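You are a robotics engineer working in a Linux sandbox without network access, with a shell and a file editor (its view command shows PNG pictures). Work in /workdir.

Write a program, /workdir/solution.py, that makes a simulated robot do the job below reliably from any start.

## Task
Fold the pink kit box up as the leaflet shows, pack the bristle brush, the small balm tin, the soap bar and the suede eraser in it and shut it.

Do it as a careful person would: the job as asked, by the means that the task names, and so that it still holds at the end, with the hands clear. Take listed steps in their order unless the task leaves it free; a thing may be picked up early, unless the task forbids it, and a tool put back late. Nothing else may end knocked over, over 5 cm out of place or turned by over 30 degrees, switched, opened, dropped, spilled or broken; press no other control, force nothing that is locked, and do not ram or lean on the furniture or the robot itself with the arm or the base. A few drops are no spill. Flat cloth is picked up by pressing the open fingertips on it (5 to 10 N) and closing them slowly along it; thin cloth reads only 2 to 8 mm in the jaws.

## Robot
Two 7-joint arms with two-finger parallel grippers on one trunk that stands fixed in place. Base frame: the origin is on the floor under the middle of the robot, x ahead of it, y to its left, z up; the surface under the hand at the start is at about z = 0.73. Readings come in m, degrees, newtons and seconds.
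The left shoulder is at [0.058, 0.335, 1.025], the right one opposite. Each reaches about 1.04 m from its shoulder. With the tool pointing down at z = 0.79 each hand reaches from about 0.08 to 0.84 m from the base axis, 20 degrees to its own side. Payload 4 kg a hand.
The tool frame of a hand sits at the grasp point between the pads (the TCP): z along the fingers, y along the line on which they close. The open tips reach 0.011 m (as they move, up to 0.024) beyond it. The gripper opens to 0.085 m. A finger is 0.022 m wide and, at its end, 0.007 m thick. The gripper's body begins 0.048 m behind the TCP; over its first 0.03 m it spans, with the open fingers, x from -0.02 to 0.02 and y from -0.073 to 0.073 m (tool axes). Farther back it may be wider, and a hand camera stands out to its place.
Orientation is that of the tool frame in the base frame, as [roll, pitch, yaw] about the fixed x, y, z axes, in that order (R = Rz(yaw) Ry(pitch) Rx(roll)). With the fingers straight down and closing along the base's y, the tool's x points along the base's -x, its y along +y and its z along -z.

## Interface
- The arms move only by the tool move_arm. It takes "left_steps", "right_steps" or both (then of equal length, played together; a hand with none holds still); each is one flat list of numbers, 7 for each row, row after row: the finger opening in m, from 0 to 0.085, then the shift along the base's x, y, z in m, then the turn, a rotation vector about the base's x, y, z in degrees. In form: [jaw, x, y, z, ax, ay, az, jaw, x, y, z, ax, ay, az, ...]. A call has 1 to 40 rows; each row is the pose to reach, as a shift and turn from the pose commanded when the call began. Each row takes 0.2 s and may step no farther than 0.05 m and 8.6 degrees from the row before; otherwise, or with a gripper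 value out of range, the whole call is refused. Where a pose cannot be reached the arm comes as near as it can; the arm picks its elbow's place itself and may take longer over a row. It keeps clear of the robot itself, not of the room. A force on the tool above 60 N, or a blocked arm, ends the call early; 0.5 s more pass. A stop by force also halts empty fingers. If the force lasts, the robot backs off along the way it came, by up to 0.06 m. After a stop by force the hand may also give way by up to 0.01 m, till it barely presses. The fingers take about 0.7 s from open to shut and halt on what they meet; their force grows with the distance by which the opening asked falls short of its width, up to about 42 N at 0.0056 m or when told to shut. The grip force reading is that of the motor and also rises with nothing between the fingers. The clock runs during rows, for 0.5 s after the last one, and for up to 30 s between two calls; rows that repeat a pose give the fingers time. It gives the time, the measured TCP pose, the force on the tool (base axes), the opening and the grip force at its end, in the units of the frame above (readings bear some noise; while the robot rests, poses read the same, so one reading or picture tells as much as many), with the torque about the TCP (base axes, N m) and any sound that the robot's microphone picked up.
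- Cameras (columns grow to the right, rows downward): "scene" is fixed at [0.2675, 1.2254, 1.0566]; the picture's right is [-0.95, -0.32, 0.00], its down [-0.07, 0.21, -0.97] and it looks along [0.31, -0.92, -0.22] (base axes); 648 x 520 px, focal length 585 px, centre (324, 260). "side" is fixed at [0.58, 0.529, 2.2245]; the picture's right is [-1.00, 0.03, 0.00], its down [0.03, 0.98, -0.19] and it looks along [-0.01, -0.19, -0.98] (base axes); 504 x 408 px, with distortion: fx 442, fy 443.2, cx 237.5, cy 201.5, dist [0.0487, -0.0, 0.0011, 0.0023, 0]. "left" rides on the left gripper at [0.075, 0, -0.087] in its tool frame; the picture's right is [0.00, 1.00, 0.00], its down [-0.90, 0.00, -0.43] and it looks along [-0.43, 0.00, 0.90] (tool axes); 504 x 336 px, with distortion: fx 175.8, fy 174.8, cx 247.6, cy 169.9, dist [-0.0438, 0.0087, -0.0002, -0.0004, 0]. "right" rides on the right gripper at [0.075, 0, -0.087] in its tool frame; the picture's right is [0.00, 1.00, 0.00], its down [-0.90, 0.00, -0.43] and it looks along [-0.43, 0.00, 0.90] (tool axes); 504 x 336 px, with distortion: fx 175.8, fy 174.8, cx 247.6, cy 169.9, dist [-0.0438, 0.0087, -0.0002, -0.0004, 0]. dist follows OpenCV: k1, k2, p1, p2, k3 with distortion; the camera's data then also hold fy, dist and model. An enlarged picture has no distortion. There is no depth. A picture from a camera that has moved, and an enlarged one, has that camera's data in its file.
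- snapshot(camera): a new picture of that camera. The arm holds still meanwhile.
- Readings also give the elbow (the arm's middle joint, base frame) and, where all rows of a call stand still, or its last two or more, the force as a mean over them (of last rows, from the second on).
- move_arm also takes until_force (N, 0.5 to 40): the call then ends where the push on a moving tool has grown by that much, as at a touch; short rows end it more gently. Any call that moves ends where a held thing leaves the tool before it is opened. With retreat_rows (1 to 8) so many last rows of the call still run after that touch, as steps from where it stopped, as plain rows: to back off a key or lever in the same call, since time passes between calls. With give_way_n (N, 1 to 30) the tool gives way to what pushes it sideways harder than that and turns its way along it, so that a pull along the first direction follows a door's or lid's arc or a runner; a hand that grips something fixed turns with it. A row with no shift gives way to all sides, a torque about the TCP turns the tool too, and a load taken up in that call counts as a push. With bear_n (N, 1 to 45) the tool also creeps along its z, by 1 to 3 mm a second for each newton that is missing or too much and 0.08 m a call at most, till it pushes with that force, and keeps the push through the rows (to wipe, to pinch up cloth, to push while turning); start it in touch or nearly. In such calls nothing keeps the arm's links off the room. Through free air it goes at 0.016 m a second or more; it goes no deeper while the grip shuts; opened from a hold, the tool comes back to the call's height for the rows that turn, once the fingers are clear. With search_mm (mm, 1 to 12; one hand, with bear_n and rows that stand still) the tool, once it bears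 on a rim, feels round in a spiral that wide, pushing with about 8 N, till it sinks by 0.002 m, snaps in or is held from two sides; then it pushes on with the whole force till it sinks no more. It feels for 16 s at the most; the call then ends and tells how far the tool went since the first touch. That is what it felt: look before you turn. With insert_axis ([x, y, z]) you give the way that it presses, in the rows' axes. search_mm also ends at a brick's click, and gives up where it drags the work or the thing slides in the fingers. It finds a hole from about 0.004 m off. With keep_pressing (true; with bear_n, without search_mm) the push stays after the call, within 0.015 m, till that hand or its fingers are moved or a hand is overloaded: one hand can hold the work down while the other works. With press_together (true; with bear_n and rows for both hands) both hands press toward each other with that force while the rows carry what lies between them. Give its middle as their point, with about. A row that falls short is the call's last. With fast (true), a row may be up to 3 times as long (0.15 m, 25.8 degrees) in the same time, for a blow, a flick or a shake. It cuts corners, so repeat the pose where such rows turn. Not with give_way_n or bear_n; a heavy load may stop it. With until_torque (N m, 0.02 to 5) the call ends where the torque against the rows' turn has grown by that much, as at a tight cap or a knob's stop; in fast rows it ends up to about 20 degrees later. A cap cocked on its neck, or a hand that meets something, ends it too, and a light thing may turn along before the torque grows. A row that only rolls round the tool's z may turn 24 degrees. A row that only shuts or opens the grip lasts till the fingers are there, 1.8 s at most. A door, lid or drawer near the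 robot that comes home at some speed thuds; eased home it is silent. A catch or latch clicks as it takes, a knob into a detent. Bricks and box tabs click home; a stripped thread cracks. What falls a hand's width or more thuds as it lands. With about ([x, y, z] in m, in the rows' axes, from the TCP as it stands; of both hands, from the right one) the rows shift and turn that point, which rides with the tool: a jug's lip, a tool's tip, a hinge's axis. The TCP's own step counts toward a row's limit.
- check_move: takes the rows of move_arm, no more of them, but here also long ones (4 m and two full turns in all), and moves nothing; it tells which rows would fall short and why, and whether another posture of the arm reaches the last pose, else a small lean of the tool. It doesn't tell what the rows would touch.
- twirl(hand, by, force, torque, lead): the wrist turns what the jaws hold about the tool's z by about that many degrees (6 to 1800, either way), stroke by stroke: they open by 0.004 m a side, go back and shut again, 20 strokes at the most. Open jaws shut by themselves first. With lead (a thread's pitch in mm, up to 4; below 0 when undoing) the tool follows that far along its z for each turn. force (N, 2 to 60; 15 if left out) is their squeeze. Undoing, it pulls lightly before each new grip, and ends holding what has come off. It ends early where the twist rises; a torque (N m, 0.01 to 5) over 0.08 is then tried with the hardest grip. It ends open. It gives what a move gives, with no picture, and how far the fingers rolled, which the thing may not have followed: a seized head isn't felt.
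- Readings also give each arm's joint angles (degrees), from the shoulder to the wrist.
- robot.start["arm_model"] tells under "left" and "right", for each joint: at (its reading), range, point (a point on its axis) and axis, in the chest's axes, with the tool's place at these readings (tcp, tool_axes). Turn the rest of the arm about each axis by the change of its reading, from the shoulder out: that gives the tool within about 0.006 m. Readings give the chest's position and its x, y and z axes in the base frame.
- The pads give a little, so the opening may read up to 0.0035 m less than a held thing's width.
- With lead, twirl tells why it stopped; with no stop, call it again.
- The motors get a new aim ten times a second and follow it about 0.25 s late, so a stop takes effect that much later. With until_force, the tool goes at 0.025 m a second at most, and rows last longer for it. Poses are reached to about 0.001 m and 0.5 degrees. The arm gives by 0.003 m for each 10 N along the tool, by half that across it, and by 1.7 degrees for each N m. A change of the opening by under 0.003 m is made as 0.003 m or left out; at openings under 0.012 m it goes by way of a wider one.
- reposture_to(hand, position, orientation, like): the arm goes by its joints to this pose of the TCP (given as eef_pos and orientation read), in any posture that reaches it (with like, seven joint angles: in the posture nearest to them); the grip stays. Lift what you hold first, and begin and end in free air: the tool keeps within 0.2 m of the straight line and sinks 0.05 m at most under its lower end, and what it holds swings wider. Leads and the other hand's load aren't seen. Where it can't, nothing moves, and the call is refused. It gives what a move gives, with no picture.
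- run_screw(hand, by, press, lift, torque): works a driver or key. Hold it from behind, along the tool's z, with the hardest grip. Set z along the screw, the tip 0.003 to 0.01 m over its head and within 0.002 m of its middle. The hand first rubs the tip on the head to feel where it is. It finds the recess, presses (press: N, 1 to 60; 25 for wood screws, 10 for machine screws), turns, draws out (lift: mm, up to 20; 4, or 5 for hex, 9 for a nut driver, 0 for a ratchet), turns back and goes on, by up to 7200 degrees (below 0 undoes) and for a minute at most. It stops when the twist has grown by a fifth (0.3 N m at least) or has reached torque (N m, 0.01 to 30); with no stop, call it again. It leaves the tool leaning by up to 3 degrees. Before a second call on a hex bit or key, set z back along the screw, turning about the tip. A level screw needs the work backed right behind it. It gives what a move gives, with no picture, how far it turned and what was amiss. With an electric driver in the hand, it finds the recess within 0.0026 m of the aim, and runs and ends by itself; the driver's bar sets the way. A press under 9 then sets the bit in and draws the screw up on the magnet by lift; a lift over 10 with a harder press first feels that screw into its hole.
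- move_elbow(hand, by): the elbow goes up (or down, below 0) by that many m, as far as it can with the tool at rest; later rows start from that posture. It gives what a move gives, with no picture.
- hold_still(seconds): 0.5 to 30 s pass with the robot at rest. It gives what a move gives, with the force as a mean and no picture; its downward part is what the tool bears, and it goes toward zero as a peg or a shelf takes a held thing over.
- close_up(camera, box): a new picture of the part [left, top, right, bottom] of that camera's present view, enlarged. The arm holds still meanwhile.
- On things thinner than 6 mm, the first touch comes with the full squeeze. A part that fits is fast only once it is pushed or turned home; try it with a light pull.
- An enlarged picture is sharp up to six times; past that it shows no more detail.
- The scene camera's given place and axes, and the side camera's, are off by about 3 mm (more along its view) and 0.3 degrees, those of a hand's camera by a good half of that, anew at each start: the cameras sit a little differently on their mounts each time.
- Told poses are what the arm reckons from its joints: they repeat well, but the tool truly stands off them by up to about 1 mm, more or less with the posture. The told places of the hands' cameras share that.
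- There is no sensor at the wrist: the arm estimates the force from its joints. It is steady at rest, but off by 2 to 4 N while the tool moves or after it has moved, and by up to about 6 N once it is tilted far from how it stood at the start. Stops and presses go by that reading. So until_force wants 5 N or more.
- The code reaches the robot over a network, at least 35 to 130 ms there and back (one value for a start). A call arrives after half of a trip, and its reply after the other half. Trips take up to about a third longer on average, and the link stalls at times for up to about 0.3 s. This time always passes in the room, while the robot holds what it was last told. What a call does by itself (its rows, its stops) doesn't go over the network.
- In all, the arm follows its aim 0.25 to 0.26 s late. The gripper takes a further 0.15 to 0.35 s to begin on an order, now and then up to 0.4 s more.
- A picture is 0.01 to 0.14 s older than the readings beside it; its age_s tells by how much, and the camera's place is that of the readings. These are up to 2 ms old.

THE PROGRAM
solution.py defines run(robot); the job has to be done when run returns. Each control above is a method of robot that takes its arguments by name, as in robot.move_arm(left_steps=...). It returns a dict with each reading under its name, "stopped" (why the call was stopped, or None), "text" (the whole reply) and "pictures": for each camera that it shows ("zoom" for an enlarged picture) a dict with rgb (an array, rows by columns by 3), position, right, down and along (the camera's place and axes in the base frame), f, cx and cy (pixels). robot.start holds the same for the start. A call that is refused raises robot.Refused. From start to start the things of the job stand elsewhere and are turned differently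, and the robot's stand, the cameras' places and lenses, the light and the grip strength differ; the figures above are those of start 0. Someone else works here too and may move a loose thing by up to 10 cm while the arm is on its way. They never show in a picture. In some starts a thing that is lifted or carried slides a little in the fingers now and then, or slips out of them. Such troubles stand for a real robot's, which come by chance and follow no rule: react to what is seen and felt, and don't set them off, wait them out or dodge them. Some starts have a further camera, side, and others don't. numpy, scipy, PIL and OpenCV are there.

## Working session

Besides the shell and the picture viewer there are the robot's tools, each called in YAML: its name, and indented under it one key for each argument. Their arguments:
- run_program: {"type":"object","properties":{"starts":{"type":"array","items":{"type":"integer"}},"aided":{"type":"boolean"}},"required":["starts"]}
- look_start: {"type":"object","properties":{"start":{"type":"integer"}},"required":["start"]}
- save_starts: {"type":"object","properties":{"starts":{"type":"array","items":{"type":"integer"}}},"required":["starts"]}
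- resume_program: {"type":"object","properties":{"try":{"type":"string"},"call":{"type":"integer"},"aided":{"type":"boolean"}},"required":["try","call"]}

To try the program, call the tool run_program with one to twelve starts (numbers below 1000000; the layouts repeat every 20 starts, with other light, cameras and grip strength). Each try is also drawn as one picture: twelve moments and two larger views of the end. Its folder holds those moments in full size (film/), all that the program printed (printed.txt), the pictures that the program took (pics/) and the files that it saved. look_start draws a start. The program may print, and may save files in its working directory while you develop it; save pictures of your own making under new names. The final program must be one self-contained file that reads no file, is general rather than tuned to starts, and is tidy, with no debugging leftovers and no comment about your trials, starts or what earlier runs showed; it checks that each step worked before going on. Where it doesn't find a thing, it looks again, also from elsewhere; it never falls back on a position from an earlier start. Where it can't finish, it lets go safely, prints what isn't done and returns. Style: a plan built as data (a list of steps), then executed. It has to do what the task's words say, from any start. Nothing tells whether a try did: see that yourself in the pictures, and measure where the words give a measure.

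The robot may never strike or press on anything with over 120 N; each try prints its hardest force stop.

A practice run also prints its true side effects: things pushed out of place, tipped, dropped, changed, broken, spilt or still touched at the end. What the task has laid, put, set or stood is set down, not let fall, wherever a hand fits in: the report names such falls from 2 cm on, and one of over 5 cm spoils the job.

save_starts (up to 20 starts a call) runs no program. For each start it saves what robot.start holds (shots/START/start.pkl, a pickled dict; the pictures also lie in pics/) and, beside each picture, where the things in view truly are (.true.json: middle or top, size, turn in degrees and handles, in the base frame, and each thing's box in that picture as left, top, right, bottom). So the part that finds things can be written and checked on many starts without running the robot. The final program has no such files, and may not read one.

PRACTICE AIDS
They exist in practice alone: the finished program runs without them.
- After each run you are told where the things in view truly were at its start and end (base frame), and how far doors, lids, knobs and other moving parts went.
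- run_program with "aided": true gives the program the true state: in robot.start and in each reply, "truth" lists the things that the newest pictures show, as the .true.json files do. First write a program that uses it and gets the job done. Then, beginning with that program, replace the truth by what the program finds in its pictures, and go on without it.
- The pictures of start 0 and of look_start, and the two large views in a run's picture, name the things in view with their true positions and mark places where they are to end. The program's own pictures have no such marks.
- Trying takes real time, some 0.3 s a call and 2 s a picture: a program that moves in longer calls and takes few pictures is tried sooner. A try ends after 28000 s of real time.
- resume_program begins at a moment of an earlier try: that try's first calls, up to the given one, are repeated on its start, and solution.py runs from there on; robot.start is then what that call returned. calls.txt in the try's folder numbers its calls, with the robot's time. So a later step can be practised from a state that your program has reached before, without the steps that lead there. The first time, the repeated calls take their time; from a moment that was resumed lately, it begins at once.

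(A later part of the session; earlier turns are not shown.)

```bash
cd /workdir && cat src/a_rig.py
```

```text
"""Fold the pink kit box, pack the four goods in it and shut it.

The hands' cameras find the box by matching a model of its folded outline, and the goods by their colour and size.
PLAN lists the steps, each with what has to be seen afterwards; a step is done again till that is so.
"""
import re
from collections import namedtuple

import cv2
import numpy as np
from scipy.signal import fftconvolve
from scipy.spatial.distance import cdist
from scipy.spatial.transform import Rotation as Rot

HANDS = ("left", "right")
SIGN = {"left": 1, "right": -1}
OTHER = {"left": "right", "right": "left"}
DOWN = np.diag([1.0, -1.0, -1.0])
SHOULDER, ARM, WRIST = (0.058, 0.335, 1.025), (0.27, 0.722), 0.31
# The joint angles for a look at the box: with the elbows this far out, the arms keep clear of each other.
POSTURE = {"left": (-5, 27, -9, 89, -13, 65, -87), "right": (29, 38, -7, 69, -9, 65, -121)}


class Failed(Exception):
    """A step could not be carried out."""


def vec(*values):
    return np.array(values, float)


def sin(degrees):
    return np.sin(np.radians(degrees))


def cos(degrees):
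    return np.cos(np.radians(degrees))


def turn(axis, degrees):
    return Rot.from_rotvec(np.asarray(axis, float) * degrees, degrees=True).as_matrix()


def tool_axes(heading, lean):
    """Tool pointing down, its camera toward `heading`, its body leaning by (toward x, toward y) degrees."""
    return turn((-lean[1], lean[0], 0), 1) @ turn((0, 0, 1), heading) @ DOWN


def tip_reach(jaw):
    """How far the fingertips reach beyond the TCP at this opening."""
    return np.sqrt(0.0575 ** 2 - (jaw / 2 - 0.0055) ** 2) - 0.033


def pose(point, heading, lean=(0, 0), jaw=0.0, spot=(0, 0, 0)):
    """The pose [x, y, z, heading, lean x, lean y, jaw] that brings a spot of the fingertips to a point."""
    tcp = point - tool_axes(heading, lean) @ (np.asarray(spot, float) + (0, 0, tip_reach(jaw)))
    return np.r_[tcp, heading, lean, jaw]


def within_reach(hand, q):
    """The pose, leaned about the fingertips so that the wrist is neither too near the shoulder nor too far off."""
    shoulder = vec(*SHOULDER) * (1, SIGN[hand], 1)
    tip = q[:3] + tool_axes(q[3], q[4:6])[:, 2] * tip_reach(q[6])
    for _ in range(3):
        way = shoulder - q[:3] + WRIST * tool_axes(q[3], q[4:6])[:, 2]
        lack = np.linalg.norm(way) - np.clip(np.linalg.norm(way), *ARM)
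        if lack:
            q = pose(tip, q[3], q[4:6] + np.degrees(lack / WRIST) * way[:2] / np.linalg.norm(way[:2]), q[6])
    return q


class Arms:
    """Moves the hands through absolute poses and keeps track of what was last commanded."""

    def __init__(self, robot):
        self.robot, self.state = robot, robot.start
        self.aim, self.clicks = {}, 0
        for hand in HANDS:
            wound = self.joints(hand)[6] * np.sign(self.state["arm_model"][hand]["axis"][6][2])
            self.aim[hand] = self.measured(hand, wound)

    def call(self, name, **arguments):
        reply = getattr(self.robot, name)(**arguments)
        if "left_eef_pos" in reply:
            self.state = reply
        self.clicks += sum(line.count("click") for line in reply["text"].splitlines() if "heard:" in line)
        return reply

    def measured(self, hand, near=None):
        near = self.aim[hand][3] if near is None else near
        axes = Rot.from_euler("xyz", self.state[hand + "_orientation"], degrees=True).as_matrix()
        up = -axes[:, 2]
        lean = up[:2] / max(np.hypot(*up[:2]), 1e-9) * np.degrees(np.arctan2(np.hypot(*up[:2]), up[2]))
        ahead = turn((lean[1], -lean[0], 0), 1) @ axes[:, 0]
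        heading = near + (np.degrees(np.arctan2(ahead[1], ahead[0])) - near + 180) % 360 - 180
        return np.r_[self.state[hand + "_eef_pos"], heading, lean, np.clip(self.width(hand), 0, 0.085)]

    def joints(self, hand):
        return self.state[hand + "_joint angles"]

    def take_bearings(self):
        """Over the box: bring back an elbow that has strayed, and go on from where a hand is if it has given way."""
        for hand in HANDS:
            if abs(self.joints(hand)[2] - POSTURE[hand][2]) > 16:
                self.reposture(hand, self.aim[hand])
            elif np.linalg.norm((self.measured(hand) - self.aim[hand])[:3]) > 0.002:
                log('   RESYNC', hand, (self.measured(hand) - self.aim[hand])[:3] * 1000)  #dev
                self.aim[hand] = np.r_[self.measured(hand)[:6], self.aim[hand][6]]

    def flipped(self, hand):
        """Whether shoulder or wrist is bent the other way than in the usual posture; the arm then can't turn as far."""
        return any(self.joints(hand)[k] * POSTURE[hand][k] < 0 for k in (1, 5))

    def reposture(self, hand, q):
        """Go to a pose by the joints, into the usual posture."""
        q = within_reach(hand, q)
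        orientation = Rot.from_matrix(tool_axes(q[3], q[4:6])).as_euler("xyz", degrees=True)
        self.call("reposture_to", hand=hand, position=q[:3].tolist(), orientation=orientation.tolist(),
                  like=list(POSTURE[hand]))
        log('   REPOSTURE', hand, self.joints(hand), (self.measured(hand, q[3]) - q)[:6] * (1000, 1000, 1000, 1, 1, 1))  #dev
        self.aim[hand] = np.r_[self.measured(hand, q[3])[:6], self.aim[hand][6]]

    def width(self, hand):
        return self.state[hand + "_gripper_width"]

    def holds(self, hand):
        """Whether something keeps the fingers from closing as far as they were told."""
        return self.width(hand) > self.aim[hand][6] + 0.0015 and self.state[hand + "_grip_force"] > 6

    def force(self, hand):
        return np.array(self.state[hand + "_contact_force"])

    def rows(self, paths, step):
        """Poses, row by row, that lead through {hand: [pose, ...]} in steps of at most `step` m."""
        rows, last = [], self.aim
        for k in range(max(map(len, paths.values()), default=0)):
            goal = {hand: within_reach(hand, path[min(k, len(path) - 1)]) for hand, path in paths.items()}
            gaps = [goal[hand] - last[hand] for hand in paths]
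            count = max(max(np.linalg.norm(d[:3]) / step, (abs(d[3]) + np.hypot(*d[4:6])) / 8.2) for d in gaps)
            shares = np.linspace(0, 1, max(1, int(np.ceil(count - 1e-6))) + 1)[1:]
            rows += [{hand: last[hand] + share * gap for hand, gap in zip(paths, gaps)} for share in shares]
            last = goal
        return rows

    def move(self, paths, step=0.04, carrying=False, **options):
        """Run {hand: [pose, ...]}. Returns why it ended early, or None.

        Card that slips off the fingers also stops the robot; unless a thing is carried, the move then goes on.
        """
        rows, slips = self.rows(paths, step), 0
        while rows:
            part, rows = rows[:40], rows[40:]
            steps = {hand + "_steps": self.steps(hand, [row[hand] for row in part]) for hand in part[0]}
            reply = self.call("move_arm", **steps, **options)
            stopped = reply["stopped"] or ("out of reach" if "out of reach" in reply["text"] else None)
            before = dict(self.aim)
            self.aim.update(part[-1])
            if not stopped:
                continue
            for hand in HANDS if reply["stopped"] else part[0]:
                halfway = (before[hand][3] + self.aim[hand][3]) / 2
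                self.aim[hand] = np.r_[self.measured(hand, halfway)[:6], self.aim[hand][6]]
            slips += 1
            if carrying or slips > 8 or "left the tool" not in stopped:
                return stopped
            row = re.search(r"row (\d+)", stopped)
            left = part[min(int(row.group(1)), len(part)) - 1 if row else -1:] + rows
            rows = self.rows({hand: [row.get(hand, before[hand]) for row in left] for hand in HANDS}, step)
        return None

    def steps(self, hand, poses):
        start = self.aim[hand]
        back = tool_axes(start[3], start[4:6]).T
        numbers = []
        for q in poses:
            spin = Rot.from_matrix(tool_axes(q[3], q[4:6]) @ back).as_rotvec(degrees=True)
            numbers += [float(np.clip(q[6], 0, 0.085)), *(q[:3] - start[:3]).tolist(), *spin.tolist()]
        return numbers
```

```bash
cd /workdir && sed -n 1,420p src/b_job.py
```

```text
# ---------------------------------------------------------------- the work

SQUEEZE = 0.005
# Where the goods are looked for: the hand's x, y and heading, and the middle and half size of the area, by the box
LOOKOUTS = ((0.06, -0.25, -90), (-0.02, -0.04, -90), (0.06, -0.35, -90), (0.05, -0.29, -30), (-0.03, -0.2, -105),
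            (0, -0.1, -20), (0, 0.12, -90), (0, 0.28, -90))
NEARBY = (0.05, -0.1), (0.22, 0.42)


def raised(q, by):
    return q + vec(0, 0, by, 0, 0, 0, 0)


def at_height(q, z):
    return np.r_[q[:2], TABLE + z, q[3:]]


def opened(q, jaw):
    return np.r_[q[:6], jaw]


def toward(degrees):
    return vec(cos(degrees), sin(degrees))


def metres(*points):
    return np.array(points) / 1000


def along(yaw):
    """The heading along a line that suits the wrists."""
    return (yaw + 120) % 180 - 120


def lies(name, seen):
    """Whether a good is seen flat or on its side, not on end."""
    return seen.fault < FLAT or seen.length > 0.85 * GOODS[name].size[0]


class Job:
    """The robot at the box. Points are in the box's axes: x toward the lid, y to the left, z up from the table."""

    def __init__(self, robot):
        self.arms, self.sight = Arms(robot), Sight()
        self.box, self.berth, self.table, self.views = None, None, {}, []
        self.attempt, self.load, self.packed = 0, None, []

    # ---- moving

    def move(self, paths, **options):
        """Run {hand: [pose, ...]}. Tells whether a touch that was asked for ended it."""
        stopped = self.arms.move(paths, carrying=bool(self.load), **options)
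        if stopped and ("until_force" not in options or "left the tool" in stopped):
            raise Failed(stopped)
        return bool(stopped)

    def go(self, hand, path, **options):
        return self.move({hand: path}, **options)

    def travel(self, goals, height=0.12):
        """Up, across and down to {hand: pose}."""
        over = lambda q: at_height(q, max(height, q[2] - TABLE))
        self.move({hand: [over(self.arms.aim[hand]), over(goal), goal] for hand, goal in goals.items()
                   if not np.allclose(self.arms.aim[hand], goal, atol=1e-4)})

    def press(self, hand, q, force, sideways=(0, 0), done=lambda: False):
        """Press down at q till the hand bears with about that force and pushes sideways as asked, or till done()."""
        free, goal = self.arms.force(hand), raised(q, -force / 3000)
        for _ in range(4):
            self.go(hand, [goal], step=0.008)
            miss = -vec(*sideways, -force) - (self.arms.force(hand) - free)
            if force == 47: show(self, 'pressing', hand)  #dev
            if done() or abs(miss[2]) < min(0.12 * force, 4) and np.linalg.norm(miss[:2]) < 4:
                break
            goal = goal - np.r_[np.clip(miss / (1600, 1600, 2300), -0.009, 0.009), 0, 0, 0, 0]
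            goal[2] = max(goal[2], q[2] - 0.033)

    def holder(self, x, y, heading, lean):
        """The pose of shut fingers that hold the flat card down."""
        return self.box.pose((x, y, CARD + 0.011 * sin(np.hypot(*lean))), heading, lean)

    def side_holder(self, hand, x, y):
        """The pose in which the other hand holds the card, leaning away from this hand's side."""
        s = SIGN[hand]
        return self.holder(x, -y * s, -90 * s, (0, -25 * s))

    def lid_holder(self, x):
        """The pose in which the right hand holds the card while the left one works at the lid's far edge."""
        return self.holder(x, -0.01, -90, (-10, -25))

    def parked(self, hand):
        """A travel goal that keeps this hand out of the other one's way."""
        return {hand: self.box.pose((0.05, 0.25 if hand == "left" else -0.6, 0.25), 90 * SIGN[hand])}

    def let_go(self, hand, by=0.01):
        q = np.r_[self.arms.measured(hand)[:3], self.arms.aim[hand][3:]]
        self.go(hand, [q, raised(q, by)], step=0.015)

    def back_off(self):
        """Set down what is carried, let go of the card and lift both hands."""
        arms, load, self.load = self.arms, self.load, None
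        for hand in HANDS:
            q = opened(arms.measured(hand), arms.aim[hand][6])
            if arms.holds(hand):
                if hand == load:
                    arms.move({hand: [at_height(q, 0.02)]}, step=0.005, until_force=6)
                    q = arms.aim[hand]
                q = opened(q, min(0.085, arms.width(hand) + (0.012 if hand == load else 0.05)))
            arms.move({hand: [q, q, q, at_height(q, max(0.2, q[2] - TABLE))]}, step=0.02)

    # ---- looking

    def view(self, hand, table=None):
        fingers = OPEN_FINGERS if self.arms.aim[hand][6] > 0.04 else SHUT_FINGERS
        return View(hand, self.arms.call("snapshot", camera=hand)["pictures"][hand], table, fingers)

    def view_from_sides(self, box):
        """Pictures of both hands. Once the lid is up they stand apart: fingers can't then hide it in both."""
        x = {"left": 0.05, "right": 0.05 if box.angle["back wall"] < 70 else 0.015}
        goals = {hand: box.pose((x[hand], 0.09 * s, 0.212), 90 * s, (0, 15 * s)) for hand, s in SIGN.items()}
        flipped = {hand: at_height(self.arms.aim[hand], 0.28) for hand in HANDS if self.arms.flipped(hand)}
        if flipped:
            self.travel({hand: raised(goal + vec(0, 0.12 * SIGN[hand], 0, 0, 0, 0, 0), 0.05)
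                         for hand, goal in goals.items()} | flipped)
            for hand in flipped:
                self.arms.reposture(hand, raised(goals[hand], 0.05))
        self.travel(goals, 0.235)
        self.arms.take_bearings()
        self.views = [self.view(hand) for hand in HANDS]
        self.table = {view.hand: view.table for view in self.views}
        return self.views

    def find_blank(self):
        """Find the flat blank, then calibrate both cameras on it, with each hand turned two ways."""
        for place in ((0.48, 0.15, 0), (0.48, -0.12, 0), (0.38, 0.25, 0), (0.58, 0, 0)):
            box = self.sight.search(self.view_from_sides(Box(place)), Box(place))
            if self.sight.matches(self.views, box):
                break
        else:
            raise Failed("the flat box is nowhere to be seen")
        if abs(box.place[2]) > 25:
            raise Failed("the box lies turned too far for the arms to fold it")
        self.travel({hand: box.pose((0.03, 0.085 * s, 0.2), 0) for hand, s in SIGN.items()})
        views = [self.view(hand) for hand in HANDS]
        self.box = self.sight.calibrate(views + self.view_from_sides(box), box)
        self.berth = min(0.44, self.box.place[0] - 0.078)

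    def look(self, expected):
        """Bring the box's place and the folds that were worked on up to date, from elsewhere if need be."""
        for aside in ((0, 0, 0), (0, 0, 0), (0, -0.08, 0), (-0.06, 0.06, 0)):
            views = self.view_from_sides(Box(self.box.place + aside, self.box.angle))
            box = self.sight.track(views, self.box, expected)
            if not self.sight.matches(views, box):
                box = self.sight.track(views, self.sight.search(views, self.box), expected)
            if self.sight.matches(views, box):
                shift, self.box = np.linalg.norm(box.place[:2] - self.box.place[:2]), box
                if shift < 0.03:
                    return
        raise Failed("the box can't be made out")

    # ---- folding

    def lift_edge(self, hand, rest, hinge, out, length, heading, hold, angle, lean=(0, 0)):
        """Prise a flat panel off the table: push its edge toward the crease and drag it up by friction.

        The panel reaches `length` from `hinge` in the direction `out`, and the other hand holds the card at `hold`.
        One that rests at an angle already is left as it is.
        Returns the fingertip's pose by distance from the crease and height, and how far the arm gave.
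        """
        box, arms, force = self.box, self.arms, 28
        ahead, shift = box.axes[:2, :2] @ toward(out), vec(0, 0)

        def tip(r, z):
            return box.pose((*(hinge + (r + shift[0]) * toward(out)), z + shift[1]), heading,
                            1.5 * toward(out) + lean, spot=(-0.011 * cos(heading - out), 0, 0))

        outside = length + 0.008
        self.travel({hand: tip(outside, 0.02), OTHER[hand]: raised(hold, 0.008)})
        self.press(OTHER[hand], hold, 42, 9 * ahead)
        self.go(hand, [tip(outside, 0.005), tip(outside, -0.002), tip(outside, -0.002)])
        shift[1] = arms.measured(hand)[2] - within_reach(hand, tip(outside, 0))[2]
        if shift[1] > 0.005:
            raise Failed("the finger did not get down to the table")
        if rest > 6:
            return tip, 0.016
        r = length - force / 2100
        self.go(hand, [tip(outside, -0.001), tip(r, -0.001)], step=0.005)
        for _ in range(3):
            push = arms.force(hand)[:2] @ ahead
            if push > force - 2:
                break
            r -= min(0.009, (force - push) / 1400)
            self.go(hand, [tip(r, -0.001)], step=0.005)
        lag = (arms.measured(hand) - arms.aim[hand])[:2] @ ahead
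        show(self, f'edge lag={lag*1000:.1f} shift={(r + lag - length)*1000:.1f},{shift[1]*1000:.1f}', 'both')  #dev
        if abs(r + lag - length) < 0.008:
            shift[0] = r + lag - length
        self.go(hand, [tip((length - lag) * cos(a), (length - 0.008) * sin(a)) for a in np.linspace(0, angle, 7)[1:]])
        self.go(hand, [tip(outside, (length - 0.012) * sin(angle))], step=0.012)
        show(self, 'flip', hand)  #dev
        return tip, lag

    def flip(self, hand, name, hinge, out, length, hold, depth):
        """Raise a flat panel and crease it to `depth` degrees, since card springs back by almost half."""
        tip, lag = self.lift_edge(hand, self.box.angle[name], hinge, out, length, out, hold, 38)
        outside, r = length + 0.008, length - 0.0085
        self.go(hand, [tip(outside, 0.005), tip(outside, 0), tip(outside, 0), tip(length, 0), tip(length - lag / 2, 0)])
        up = [tip((length - lag * share) * cos(a), r * sin(a))
              for a, share in ((12, 0.5), (24, 0.4), (36, 0.25), (50, 0.1), (65, 0))]
        over = [tip(r * cos(a) + CARD / 2 * sin(a), r * sin(a) + CARD / 2 * (1 - cos(a)))
                for a in [*np.arange(80, depth - 4, 14), depth, depth]]
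        self.go(hand, up + over)
        show(self, 'over', hand)  #dev
        self.go(hand, over[-3::-1] + [tip(0.035, 0.04)])

    def raise_side(self, hand):
        s = SIGN[hand]
        self.flip(hand, hand + " side", vec(0, s * HALF_Y), 90 * s, WALL, self.side_holder(hand, 0, 0.03), 141)
        self.let_go(OTHER[hand])

    def fold_ears(self, hand):
        """Sweep each ear round its crease on the leaning side wall, then nudge that wall up again."""
        s, box, hold = SIGN[hand], self.box, self.side_holder(hand, 0, 0.03)

        def tip(end, a, r=0.045):
            wall = HALF_Y + np.interp(a, (0, 60, 120), (0.0073, 0.0052, 0.0073))
            return box.pose((end * (0.0735 + r * cos(a) + 0.011 * sin(a)), s * (wall - r * sin(a) + 0.014 * cos(a)),
                             0.027 + 0.012 * max(0, sin(a))), 90 * s)

        self.travel({OTHER[hand]: raised(hold, 0.008), hand: box.pose((-0.115, s * 0.14, 0.08), 90 * s)})
        self.press(OTHER[hand], hold, 18)
        for end, ear in ((-1, "front ear"), (1, "back ear")):
            if box.angle[f"{hand} {ear}"] > 82:
                continue
            self.travel({hand: tip(end, -35)}, 0.09)
            sweep = [tip(end, a) for a in np.linspace(-15, 183, 12)]
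            self.go(hand, sweep + sweep[-1:])
            show(self, 'ear', hand)  #dev
            self.go(hand, sweep[-2:3:-1] + [tip(end, 45)])
            show(self, 'back', hand)  #dev
            self.go(hand, [tip(end, a) for a in (60, 80, 100, 110, 100, 90, 80, 70, 55)] + [raised(tip(end, 55), 0.05)])
            show(self, 'rest')  #dev
        beside = lambda y: box.pose((0, s * y, 0.028), 90 * s, spot=(-0.011, 0, 0))
        self.travel({hand: beside(0.14)}, 0.09)
        self.go(hand, [beside(0.0935), beside(0.0935), beside(0.125)], step=0.015)
        self.let_go(OTHER[hand])

    def lift_front(self):
        """Prise up the front's far edge and push the whole front up against the ears once, to crease it."""
        hold, rest = self.holder(0.015, -0.01, 0, (12, 18)), self.box.angle["front wall"] + self.box.angle["inner wall"]
        tip, _ = self.lift_edge("right", rest, vec(-0.1285, -0.01), 180, 0.051, 0, hold, 48, (0, -12))
        for points, step in (([(-190, 5), (-190, 0), (-190, 0), (-176, 0), (-172, 10), (-162, 28), (-145, 48)], 0.015),
                             ([(-122, 65), (-101, 76), (-84, 80), (-67, 80)], 0.015),
                             ([(-100, 84), (-160, 100)], 0.025)):
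            self.go("right", [tip(-0.1285 - x, z) for x, z in metres(*points)], step=step)
            show(self, 'front', 'right')  #dev
        self.let_go("left")

    def stand_sides(self):
        """Set the right side upright; the open left hand then keeps both up by pressing on the back ears."""
        box = self.box
        around = lambda y, z, jaw: box.pose((-0.035, y, z), 180, (0, -10 if z > WALL else 0), jaw)
        on_ears = lambda y, z: box.pose((0.075, y, z), 0, jaw=0.085)
        self.travel({"right": around(-0.104, 0.07, 0.05), "left": on_ears(0.014, 0.075)}, 0.13)
        self.go("right", [around(*q) for q in metres((-104, 8, 50), (-98, 7, 28), (-93.5, 6, 14), (-91.5, 5, 6))],
                step=0.02)
        self.go("left", [on_ears(*q) for q in metres((14, 58), (7, 50), (0, 44), (0, 28))], step=0.008)
        show(self, 'ears', 'left')  #dev
        self.go("right", [around(-HALF_Y, 0.006, 0.025), around(-HALF_Y, 0.07, 0.025),
                          box.pose((-0.08, -0.13, 0.13), 180, (0, -10))])
        show(self, 'off', 'left')  #dev
        if self.arms.measured("left")[2] < on_ears(0, 0.03)[2]:
            raise Failed("the left fingers slipped off the back ears")

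    def astride(self, *spans, times=1, tilt=0):
        """The right hand's poses at the front wall, each given by its near and far fingertip's x and height in mm."""
        lean = (-tilt, tilt / 2 - 18)
        return [self.box.pose((near, -0.035, z - 0.011 * sin(lean[1])), 90, lean, far - near, (0, (near - far) / 2, 0))
                for near, far, z in metres(*spans) for _ in range(times)]

    def bend_front(self):
        """Get the right fingers astride the upright front wall, with the inner wall bent down under the far one.

        A fingertip that is pushed from behind curls in, so the hand tilts till the load straightens it.
        """
        def pushing(angles, shift=(0, 0)):
            tilt = np.interp(sum(angles), (80, 140), (0, 22))
            x, z = (48.5, 7, 36) @ toward(180 - np.cumsum(angles)).T + (-79.5, 1.5) + shift - 48 * toward(tilt)
            return self.astride((x, x + 48, z), tilt=tilt)[0]

        rest = vec(*[self.box.angle[name] for name in ("front wall", "wall top", "inner wall")])
        if rest[1] + rest[2] < 72:
            upright = vec(90, rest[1] + 7, rest[2] + 8)
            bends = [*np.linspace(rest, upright, 5), *np.linspace(upright, (90, 15, 96), 6)[1:]]
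            path = [pushing(rest, (-28, -10)), *map(pushing, bends)]
        else:  # the inner wall is creased already and would land on the ears: the near finger goes first
            path = (self.astride((-122, -37, 26), (-100, -15, 33), (-77, 8, 40), tilt=25)
                    + self.astride((-77, -35, 44), times=4, tilt=25))
        self.travel({"right": path[0]}, 0.13)
        self.go("right", path[1:], step=0.012)
        show(self, 'below', 'both')  #dev
        self.go("right", self.astride((-76, -41, 42), times=3), step=0.012)
        show(self, 'upright', 'both')  #dev

    def work_front(self, *spans, times):
        self.go("right", self.astride(*spans, times=times), step=0.012)

    def seat_tabs(self):
        """Press on the rolled front wall and squeeze it by turns. Tells whether both tabs were heard to click."""
        on_top = lambda z: self.box.pose((-0.076, 0.052, z), 0, (0, 18))
        self.go("left", [self.box.pose((0.03, 0.07, 0.1), 0, (0, 15)), on_top(0.084), on_top(0.064)])
        self.arms.clicks = 0
        locked = lambda: self.arms.clicks >= 2
        for _ in range(6):
            self.work_front((-78, -69, 20), times=3)
            self.press("left", on_top(0.056), 47, done=locked)
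            for span in ((-78, -69, 13), (-81, -63, 13)):
                if not locked():
                    self.go("right", self.astride(span, times=3), step=0.004)
                    show(self, 'drag', 'both')  #dev
            if locked():
                break
            self.let_go("left", 0.008)
            self.work_front((-75, -72, 20), (-83, -60, 20), (-75, -72, 20), times=4)
            show(self, f'squeeze w={self.arms.width("right")*1000:.1f}', 'right')  #dev
        return locked()

    def pull_front(self):
        """Try the front wall with a light pull: if it only sticks, it comes open."""
        hold = self.holder(0.025, 0.01, 0, (12, 18))
        self.let_go("left", 0.02)
        self.travel({"left": raised(hold, 0.008)}, 0.08)
        self.press("left", hold, 15)
        self.work_front((-90, -60, 25), (-125, -88, 35), times=3)
        show(self, 'pulled', 'both')  #dev

    def lock_front(self):
        """Roll the front wall over the ears, squeeze it flat and press its tabs into their slots."""
        self.stand_sides()
        self.bend_front()
        self.work_front((-76, -41, 36), (-77, -47, 29), (-77, -55, 23), (-78, -62, 20), *[(-78, -65, 19)] * 2, times=2)
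        show(self, f'roll w={self.arms.width("right")*1000:.1f}', 'both')  #dev
        self.let_go("left", 0.04)
        self.work_front((-75, -72, 20), times=4)
        show(self, f'squeeze w={self.arms.width("right")*1000:.1f}', 'right')  #dev
        if not 0.0085 < self.arms.width("right") < 0.022:
            raise Failed("the front wall did not fold flat round the ears")
        if not self.seat_tabs():
            self.pull_front()
            raise Failed("its tabs did not click home")
        self.go("right", self.astride((-86, -61, 22), (-105, -30, 30), times=3) + self.astride((-105, -30, 90))
                + [self.box.pose((-0.075, -0.16, 0.12), 90, (0, -18))])
        self.let_go("left")
        self.press_home()

    def press_home(self):
        """Press straight down on the rolled front wall, to seat its tabs."""
        home = self.box.pose((-0.075, 0, 0.053), 0)
        self.travel({"left": raised(home, 0.012), "right": self.box.pose((0, -0.2, 0.2), -90)}, 0.065)
        show(self, 'before home', 'left')  #dev
        self.press("left", home, 36)
        show(self, 'home', 'left')  #dev
        self.let_go("left")

    def draw_near(self):
        """Slide the tray toward the robot, so that both hands reach the lid and keep clear of the leaflet beside it."""
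        box, way = self.box, max(0, self.box.place[0] - self.berth)
        hook = lambda x, z: box.pose((x, 0, z), 0, jaw=0.085, spot=(-0.011, 0, 0))
        self.travel({"left": hook(-0.05, 0.022), "right": box.pose((-0.07, -0.22, 0.2), -90)})
        self.go("left", [hook(-0.068 - way, 0.022)], step=0.012)
        self.go("left", [hook(-0.055 - way, 0.022), hook(-0.055 - way, 0.08)])
        self.box = Box((*box.point(-way, 0, 0)[:2], box.place[2]), box.angle)

    def check_near(self):
        return ["the tray is still too far off"] if self.box.place[0] > self.berth + 0.012 else []

    def tuck_back_ears(self):
        """Push both back ears well in, so that the lid's wings will pass them."""
        for hand, s in SIGN.items():
            hold = self.side_holder(hand, 0.2, 0.035)
            sweep = [self.box.pose((0.0735 + 0.044 * cos(a) + 0.011 * sin(a),
                                    s * (HALF_Y - 0.044 * sin(a) + 0.0125 * cos(a)), 0.028), 90 * s)
                     for a in np.linspace(50, 178, 9)]
            self.travel({hand: sweep[0], OTHER[hand]: raised(hold, 0.008)}, 0.1)
            self.press(OTHER[hand], hold, 30)
            self.go(hand, sweep + sweep[-1:])
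            self.go(hand, sweep[-2:1:-1] + [raised(sweep[1], 0.05)])
            self.let_go(OTHER[hand])

    def behind_lid(self, wall, lid=0, reach=0.124):
        """The pose of the shut left hand that holds the back wall and the lid at these angles."""
        if lid == 0:
            x = HALF_X + np.interp(wall, (20, 50), (0.191, 0.194)) * cos(wall) + CARD / 2 * sin(wall)
            z = 0.194 * sin(wall) - 0.02
        else:
            x, z = HALF_X - reach * sin(lid) + CARD / 2 * cos(lid), 0.05 + reach * cos(lid) + CARD / 2 * sin(lid)
        return self.box.pose((x, 0, z), 0, spot=(-0.011, 0, 0))

    def lift_lid_edge(self):
        """Prise the lid's far edge off the table, so that a finger gets behind it."""
        self.lift_edge("left", 0, vec(0.27, 0), 0, FLAP, 0, self.lid_holder(0.16), 52)
        self.let_go("right")

    def raise_back(self):
        """Lift the lid by its far edge, pinch that edge and swing the taut card up, to crease the back wall."""
        box, hold = self.box, self.lid_holder(-0.01)
        far = lambda x, z, jaw: box.pose((x, 0, z), 90, jaw=jaw, spot=(0, jaw / 2, 0))
        edge = lambda angles: (WALL, LID, FLAP) @ toward(np.cumsum(angles)).T + (HALF_X, CARD / 2)
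        rest = [box.angle[name] for name in ("back wall", "lid", "flap")]
        x, z = edge(rest)
        bite = min(z - 0.004, 0.018)
        held = lambda angles, jaw: far(*(edge(angles) - (CARD / 2, bite)), jaw)
        self.travel({"right": raised(hold, 0.008), "left": far(x + 0.011, z + 0.01, 0.05)}, z + 0.06)
        show(self, 'astride', 'left')  #dev
        self.press("right", hold, 30)
        bends = np.linspace(rest, (10, 30, 50), 7)
        self.go("left", [far(x + 0.011, z - bite, 0.05)] + [held(angles, 0.05) for angles in bends], step=0.015)
        show(self, 'lift', 'left')  #dev
```

```bash
cd /workdir && sed -n 420,752p src/b_job.py
```

```text
        show(self, 'lift', 'left')  #dev
        self.go("left", [held(bends[-1], jaw) for jaw in (0.04, 0.03, 0.02, 0.01, 0, 0, 0)])
        show(self, f'pinch w={self.arms.width("left")}', 'both')  #dev
        if not self.arms.holds("left"):
            raise Failed("the lid's edge is not in the fingers")
        arc = [raised(held((wall, lid, 90 - wall - lid), 0), 0.002)
               for wall, lid in ((25, 20), (40, 10), (55, 0), (70, 0), (82, 0), (90, 6), (90, 16))]
        self.go("left", arc, step=0.02)
        self.arms.call("snapshot", camera="scene"); show(self, 'arc', 'both')  #dev
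        self.go("left", arc[::-1], step=0.025)
        self.go("left", [held((30, 10, 20), 0.05)] * 3 + [far(0.275, 0.2, 0.05)])
        self.let_go("right")

    def tip_back(self, hand, hold):
        """Press the lid onto the table, along the arc of the spot where it is to be held: it backs the next fold."""
        box = self.box
        r = box.local(*hold[:2])[0] - HALF_X
        arc = [hold + np.r_[box.axes @ (r * cos(a) - r, 0, r * sin(a) + 0.008), 0, 0, 0, 0]
               for a in np.linspace(box.angle["back wall"] + 8, 0, 6)]
        self.travel({hand: arc[0]}, 0.17)
        self.go(hand, arc[1:], step=0.015)
        show(self, 'laid', hand)  #dev
        return arc[::-1]

    def fold_wing(self, hand):
        """Crease a wing against the lid, which the other hand holds flat on the table."""
        hold = self.side_holder(hand, 0.2, 0.035)
        way_up = self.tip_back(OTHER[hand], hold)
        self.flip(hand, hand + " wing", vec(0.2, SIGN[hand] * 0.087), 90 * SIGN[hand], 0.041, hold, 98)
        self.go(hand, [at_height(self.arms.aim[hand], 0.2)])
        self.go(OTHER[hand], way_up, step=0.02)

    def fold_flap(self):
        """Crease the flap right over, so that it springs back to square."""
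        hold = self.lid_holder(0.17)
        way_up = self.tip_back("right", hold)
        self.flip("left", "flap", vec(0.27, 0), 0, FLAP, hold, 186)
        self.go("left", [at_height(self.arms.aim["left"], 0.2)])
        self.go("right", way_up, step=0.02)

    # ---- packing

    def check_goods(self, *names):
        """See which of these goods lie in their places, clear of where the lid's wings come down."""
        box, (hand, away) = self.box, self.packer(self.box.place[1])
        self.travel({hand: box.pose((-0.075, 0, 0.13), 0), **away}, 0.16)
        views = [self.view(hand, self.table[hand]), *self.views]

        def in_place(name):
            found = [self.sight.find(view, name, box.point(0, 0, CARD), 0.1) for view in views]
            log(name, [(f'{f.fault:.2f}', round(f.length * 1000), ((box.local(*f.place) - GOODS[name].spot) * 1000).round()) if f is not UNSEEN else None for f in found], name in TRUTH and ((box.local(*TRUTH[name]['centre'][:2]) - GOODS[name].spot) * 1000).round())  #dev
            if found[0].fault < 2 * FLAT and abs(box.local(*found[0].place)[1]) + found[0].length / 2 > 0.083:
                return False
            return any(lies(name, seen) and np.all(abs(box.local(*seen.place) - GOODS[name].spot) < 0.012)
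                       for seen in found)

        self.packed = [name for name in names if in_place(name)]
        return [f"the {name} is not in its place" for name in names if name not in self.packed]

    def packer(self, y):
        """The hand that packs a good which lies at this y, and the travel goal of the other hand."""
        hand = "left" if max(self.box.place[1], y) > 0.23 else "right"
        return hand, self.parked(OTHER[hand])

    def floor(self, place):
        """The highest point that a good at this place may stand on."""
        return vec(*place, TABLE + (CARD if self.box.contains(place) else BOARD))

    def sightings(self, name):
        """Look for a good beside the box and in it, from one place after another. Doubtful sightings come last."""
        doubtful = []
        for x, y, heading in LOOKOUTS:
            q = self.box.pose((x, y, 0.15), heading)
            hand, away = self.packer(q[1])
            self.travel({hand: q, **away}, 0.16)
            seen = self.sight.find(self.view(hand, self.table[hand]), name, vec(*q[:2], TABLE + BOARD), 0.22)
            record(self, 'seek', name, seen)  #dev
            if seen.fault < FLAT:
                yield seen
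            elif seen is not UNSEEN and np.all(abs(self.box.local(*seen.place) - NEARBY[0]) < NEARBY[1]):
                doubtful.append(seen)
        yield from sorted(doubtful, key=lambda seen: seen.fault)

    def follow(self, name, seen):
        """Hover over a good till it is seen to stay under the hand.

        Returns the hand, the sighting and the rims of the other goods, or None if the good is not there.
        """
        hand, away = self.packer(seen.place[1])
        for _ in range(4):
            heading, floor, seen = 0 if is_round(name) else along(seen.yaw), self.floor(seen.place), UNSEEN
            for back in np.roll((0, 0.075), self.attempt):  # a highlight may hide a colour from one place
                spot = floor + (*(-back * toward(heading)), 0.1)
                self.travel({hand: pose(spot, heading, jaw=0.085), **away}, 0.1)
                view = self.view(hand, self.table[hand])
                seen = surest([seen, self.sight.find(view, name, floor, 0.14)])
                record(self, 'hover', name, seen)  #dev
                if seen.fault < FLAT:
                    break
            if seen is UNSEEN or np.linalg.norm(seen.place - floor[:2]) > (0.14 if seen.fault < FLAT else 0.06):
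                return None
            if np.linalg.norm(seen.place - floor[:2]) < 0.008:
                apart = [name] if self.box.contains(seen.place) else [name, *self.packed]
                return hand, seen, self.sight.rims(view, [other for other in GOODS if other not in apart], floor)
        return None

    def approach(self, name, seen, others):
        """The heading with which the fingers best pass the walls and the other goods, and the opening to spare."""
        width = GOODS[name].size[1]

        def spare(heading):
            jaw = width + 0.024
            for points, half_width, thickness in ((others, 0.013, 0.014), (self.box.walls(), 0.021, 0.02)):
                ahead, aside = abs((points - seen.place) @ turn((0, 0, 1), heading)[:2, :2]).T
                jaw = np.min(2 * (aside[ahead < half_width] - thickness), initial=jaw)
            return jaw - width

        if is_round(name):
            headings = [self.box.place[2] - a for a in (0, 30, -30, 60, 90, -60)]
        else:
            headings = [along(seen.yaw + a) for a in ((0, 90) if seen.length < 1.5 * width else (0,))]
        heading = max(headings, key=spare)
        log('   approach', name, [(round(h), round(spare(h) * 1000)) for h in headings])  #dev
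        return heading, spare(heading)

    def drag_clear(self, hand, name, seen, heading, others):
        """Drag a good by its top, away from what lies too close beside it for a finger."""
        arms, obstacles = self.arms, np.r_[others, self.box.walls()]
        top = lambda z: pose(self.floor(seen.place) + (0, 0, GOODS[name].size[2] + z), heading)
        way = max(0.022 * toward(np.arange(0, 360, 30)).T, key=lambda way: cdist([seen.place + way], obstacles).min())
        self.go(hand, [top(z) for z in (0.08, 0.08, 0.08, 0.03)])
        if self.go(hand, [top(-0.015)], step=0.005, until_force=6):
            self.press(hand, arms.aim[hand], 6)
            show(self, f'drag {way*1000}', hand)  #dev
            self.go(hand, [arms.aim[hand] + np.r_[way, np.zeros(5)]], step=0.004)
            show(self, 'dragged', hand)  #dev
        self.let_go(hand)

    def grip(self, hand, name, seen, heading, spare):
        """Feel down to what the good stands on and close the fingers on it, whichever way up it lies."""
        arms, floor = self.arms, self.floor(seen.place)
        jaw = GOODS[name].size[1] + np.clip(spare, 0.008, (0.024, 0.012, 0.008)[self.attempt % 3])
        self.go(hand, [pose(floor + (0, 0, z), heading, jaw=jaw) for z in (0.1, 0.065 if seen.fault < FLAT else 0.1)])
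        self.go(hand, [pose(vec(*seen.place, TABLE - 0.003), heading, jaw=jaw)], step=0.005, until_force=6)
        height = arms.measured(hand)[2] - TABLE - tip_reach(jaw)
        show(self, f'touch {height*1000:.1f}', hand)  #dev
        if height > (BOARD + 0.005 if lies(name, seen) else 0.035):
            raise Failed(f"a finger met something at the {name}")
        for width in GOODS[name].size[1:]:
            q = pose(vec(*seen.place, TABLE + height + 0.003), heading, jaw=width)
            self.go(hand, [q] + [opened(q, width - SQUEEZE)] * 3)
            show(self, f'grip {name} w={arms.width(hand)*1000:.1f} g={arms.state[hand+"_grip_force"]}', hand)  #dev
            if arms.holds(hand):
                break
        if not arms.holds(hand):
            raise Failed(f"the {name} is not in the fingers")
        self.load = hand
        if not -0.005 < arms.width(hand) - width < 0.002:
            raise Failed(f"the fingers hold something other than just the {name}")

    def carry(self, hand, spot, heading, others, height):
        """Take what the hand holds to a spot and set it down. Where the way is free, it stays low up to the wall."""
        box, q = self.box, self.arms.aim[hand]
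        width, start = q[6] + SQUEEZE, box.local(*q[:2])
        over = lambda x, y, z: opened(box.pose((x, y, z), heading, jaw=width), q[6])
        path, lane = [at_height(q, height + tip_reach(width))], -0.16 - 0.02 * abs(cos(heading))
        if start[1] < lane:
            corners = [start, (start[0], lane), (spot[0], lane)]
            track = [box.point(x, y, 0)[:2] for x, y in np.linspace(corners[:2], corners[1:], 20).reshape(-1, 2)]
            low = 0.019 if cdist(track, others).min(initial=1) > 0.046 else 0.046
            log('   carry', low, round(cdist(track, others).min(initial=1) * 1000))  #dev
            path = [at_height(q, low + tip_reach(width)), over(*corners[1], low), over(*corners[2], low),
                    over(*corners[2], height)]
        self.go(hand, path + [over(*spot, height)], step=0.045)
        self.go(hand, [over(*spot, 0.002)], step=0.005, until_force=6)
        show(self, 'down', hand)  #dev
        self.load, q = None, opened(self.arms.aim[hand], width + 0.009)
        self.go(hand, [q, q, q, at_height(q, 0.12)])

    def pack_one(self, name, dragged=False):
        found = next(filter(None, (self.follow(name, seen) for seen in self.sightings(name))), None)
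        if not found:
            raise Failed(f"the {name} is nowhere to be seen")
        hand, seen, others = found
        heading, spare = self.approach(name, seen, others)
        if spare < 0.012 and lies(name, seen) and not dragged:
            self.drag_clear(hand, name, seen, heading, others)
            self.look({})
            return self.pack_one(name, dragged=True)
        self.grip(hand, name, seen, heading, spare)
        if lies(name, seen):
            return self.carry(hand, GOODS[name].spot, GOODS[name].heading, others, 0.07)
        self.carry(hand, (0.02, -0.16), 0, others, 0.085)
        self.travel({hand: self.box.pose((0.07, -0.16, 0.042), 0)}, 0.1)
        self.go(hand, [self.box.pose((0.01, -0.16, 0.042), 0)], step=0.012)
        raise Failed("it stood on end, too tall for the box, and has been laid down")

    def pack(self, *names):
        """Pack those of these goods that are not in place. One that slips is taken up again, wherever it fell."""
        for name in [name for name in names if name not in self.packed]:
            try:
                self.pack_one(name)
            except Failed as reason:
                print(f"pack the {name}: {reason}")
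                self.back_off()
                self.look({})
                self.pack_one(name)

    # ---- shutting

    def straddle(self, hand, lid, depth, lift=0.0):
        """One fingertip lies on the lid, the other beside its wing, `depth` inside the wing's upright place."""
        s, jaw, slope = SIGN[hand], 0.066, 90 - lid
        ahead = np.interp(lid, (41, 62), (0.08, 0.094))
        x, z = HALF_X - ahead, 0.05 + (ahead * sin(slope) + CARD / 2) / cos(slope)
        return self.box.pose((x + 0.011, s * (0.0885 - depth), z - jaw * sin(35) + lift), 0, (0, 35 * s), jaw,
                             (0, -s * jaw / 2, 0))

    def shoehorn(self, x, z):
        lean = (-23, -np.clip(100 * (self.box.place[1] - 0.13), 0, 14))
        return self.box.pose((x, -0.04, z), 180, lean, spot=(-0.011, 0, 0))

    def hold_front(self):
        """Lay the right fingers on the front wall: they hold the tray and lead the lid's flap in like a shoehorn."""
        self.travel({"right": self.shoehorn(-0.095, 0.067)})
        self.go("right", [self.shoehorn(-0.059, 0.067)], step=0.02)
        self.press("right", self.shoehorn(-0.059, 0.061), 15)
        show(self, 'guide', 'right')  #dev

    def lower_lid(self):
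        """Swing the lid over; both hands then squeeze its wings in and lower them between the sides."""
        box = self.box
        self.travel(self.parked("left"))
        self.hold_front()
        self.travel({"left": self.behind_lid(min(28, box.angle["back wall"])) + vec(0.008, 0, 0, 0, 0, 0, 0)}, 0.22)
        self.go("left", [self.behind_lid(a) for a in (32, 40, 50, 60, 70, 80, 90)]
                + [self.behind_lid(90, a) for a in (10, 20, 30, 38, 44, 41)], step=0.025)
        show(self, 'up', 'both')  #dev
        self.let_go("right")
        self.go("right", [box.pose((-0.1, -0.16, 0.1), 90, (0, -25)), self.straddle("right", 41, -0.075, 0.01),
                          self.straddle("right", 41, -0.035, 0.006), self.straddle("right", 41, -0.035)])
        self.go("left", [raised(self.arms.aim["left"], 0.02), self.straddle("left", 41, -0.035, 0.04),
                         self.straddle("left", 41, -0.035)])
        for stage in ((41, 0), (41, 0.006), (48, 0.006), (54, 0.006), (54, -0.015), (54, -0.015, 0.04)):
            self.move({hand: [self.straddle(hand, *stage)] for hand in HANDS}, step=0.01)
            show(self, f'straddle {stage}', 'both')  #dev

    def shut_lid(self):
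        """Push the lid down, its flap sliding along the right fingers into the box, and press it home."""
        on_lid = lambda a: self.behind_lid(90, a, 0.095)
        self.hold_front()
        self.travel({"left": on_lid(55)}, 0.16)
        for a in (64, 69, 74, 79):
            if self.go("left", [on_lid(a)], step=0.015, until_force=15):
                break
            show(self, f'lid {a}', 'both')  #dev
        self.go("right", [self.shoehorn(-0.085, 0.07), self.box.pose((-0.11, -0.1, 0.1), 180, (-5, -15))])
        for a in (84, 88, 92, 95):
            if self.go("left", [on_lid(a)], step=0.015, until_force=15):
                break
        show(self, f'lid {a}', 'left')  #dev
        self.let_go("left", 0.1)


# ---------------------------------------------------------------- the plan

# Afterwards the card has to rest at `folds`, {panel: (least, usual, most angle)}; `check` tells what else is amiss.
Step = namedtuple("Step", "what action arguments folds check", defaults=((), {}, None))
LEANING, SQUARE, EAR, WING, TUCKED = (48, 70, 100), (80, 89, 100), (80, 90, 112), (33, 46, 75), (42, 87, 120)
OPEN = {"back wall": (14, 29, 60), "lid": (-15, 8, 30)}
SHUT = {"back wall": (84, 90, 100), "lid": (86, 92, 105), "flap": (65, 91, 125)}

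PLAN = [
    *[Step(f"raise the {hand} side", Job.raise_side, (hand,), {f"{hand} side": LEANING}) for hand in HANDS[::-1]],
    *[Step(f"fold the {hand} ears in", Job.fold_ears, (hand,),
           {f"{hand} front ear": EAR, f"{hand} back ear": EAR, f"{hand} side": LEANING}) for hand in HANDS[::-1]],
    Step("lift the front wall", Job.lift_front, (), {"front wall": (20, 35, 95), "inner wall": (-5, 22, 70)}),
    Step("roll the front wall over the ears and lock it", Job.lock_front, (),
         {"front wall": SQUARE, "wall top": (65, 90, 115), "inner wall": (65, 90, 115),
          "left side": SQUARE, "right side": SQUARE}),
    Step("draw the tray near", Job.draw_near, (), {"front wall": SQUARE}, Job.check_near),
    Step("tuck the back ears in", Job.tuck_back_ears, (), {"left back ear": EAR, "right back ear": EAR}),
    Step("lift the lid's far edge", Job.lift_lid_edge, (), {"flap": (17, 27, 70)}),
    Step("raise the back wall", Job.raise_back, (), {**OPEN, "back wall": (22, 31, 60), "flap": (-10, 12, 60)}),
    *[Step(f"fold the lid's {hand} wing", Job.fold_wing, (hand,), {f"{hand} wing": WING, **OPEN})
      for hand in HANDS[::-1]],
    Step("fold the lid's flap", Job.fold_flap, (), {"flap": (78, 91, 115), **OPEN}),
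    *[Step(f"pack the {name}", Job.pack, [*GOODS][:n], check=Job.check_goods) for n, name in enumerate(GOODS, 1)],
    Step("lower the lid with its wings inside", Job.lower_lid, (),
         {"back wall": (72, 85, 100), "lid": (50, 64, 100), "left wing": TUCKED, "right wing": TUCKED}),
    Step("shut the lid with its flap tucked in", Job.shut_lid, (), SHUT),
    Step("press the front wall home", Job.press_home, (), {"front wall": SQUARE, **SHUT}),
]
ATTEMPTS = 4


def carry_out(job, step):
    """Do a step and look at the outcome; do it again till the outcome is right."""
    for job.attempt in range(ATTEMPTS):
        try:
            step.action(job, *step.arguments)
        except Failed as reason:
            print(f"{step.what}: {reason}")
            job.back_off()
        job.look({name: usual for name, (_, usual, _) in step.folds.items()})
        record(job, step.action.__name__, *step.arguments[-1:])  #dev
        amiss = [f"the {name} stands at {job.box.angle[name]:.0f} degrees"
                 for name, (least, _, most) in step.folds.items() if not least <= job.box.angle[name] <= most]
        if step.check:
            amiss += step.check(job, *step.arguments)
        if not amiss:
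            return
        print(f"{step.what}: {', '.join(amiss)}")
        if job.box.place[0] < job.berth - 0.035:
            raise Failed("the box has slid too near the table's edge to try again")
    raise Failed(", ".join(amiss))


def run(robot):
    job, left = Job(robot), list(PLAN)
    try:
        left = begin(job, left)  #dev
        if job.box is None:  #dev
          job.find_blank()
        record(job, 'flat'); keep(job, left)  #dev
        while left:
            carry_out(job, left[0])
            left.pop(0)
            if keep(job, left): return  #dev
        print("The box is folded, packed and shut.")
    except (Failed, robot.Refused) as reason:
        job.back_off()
        print(f"Stopped: {reason}. Not done: {'; '.join(step.what for step in left)}.")
```

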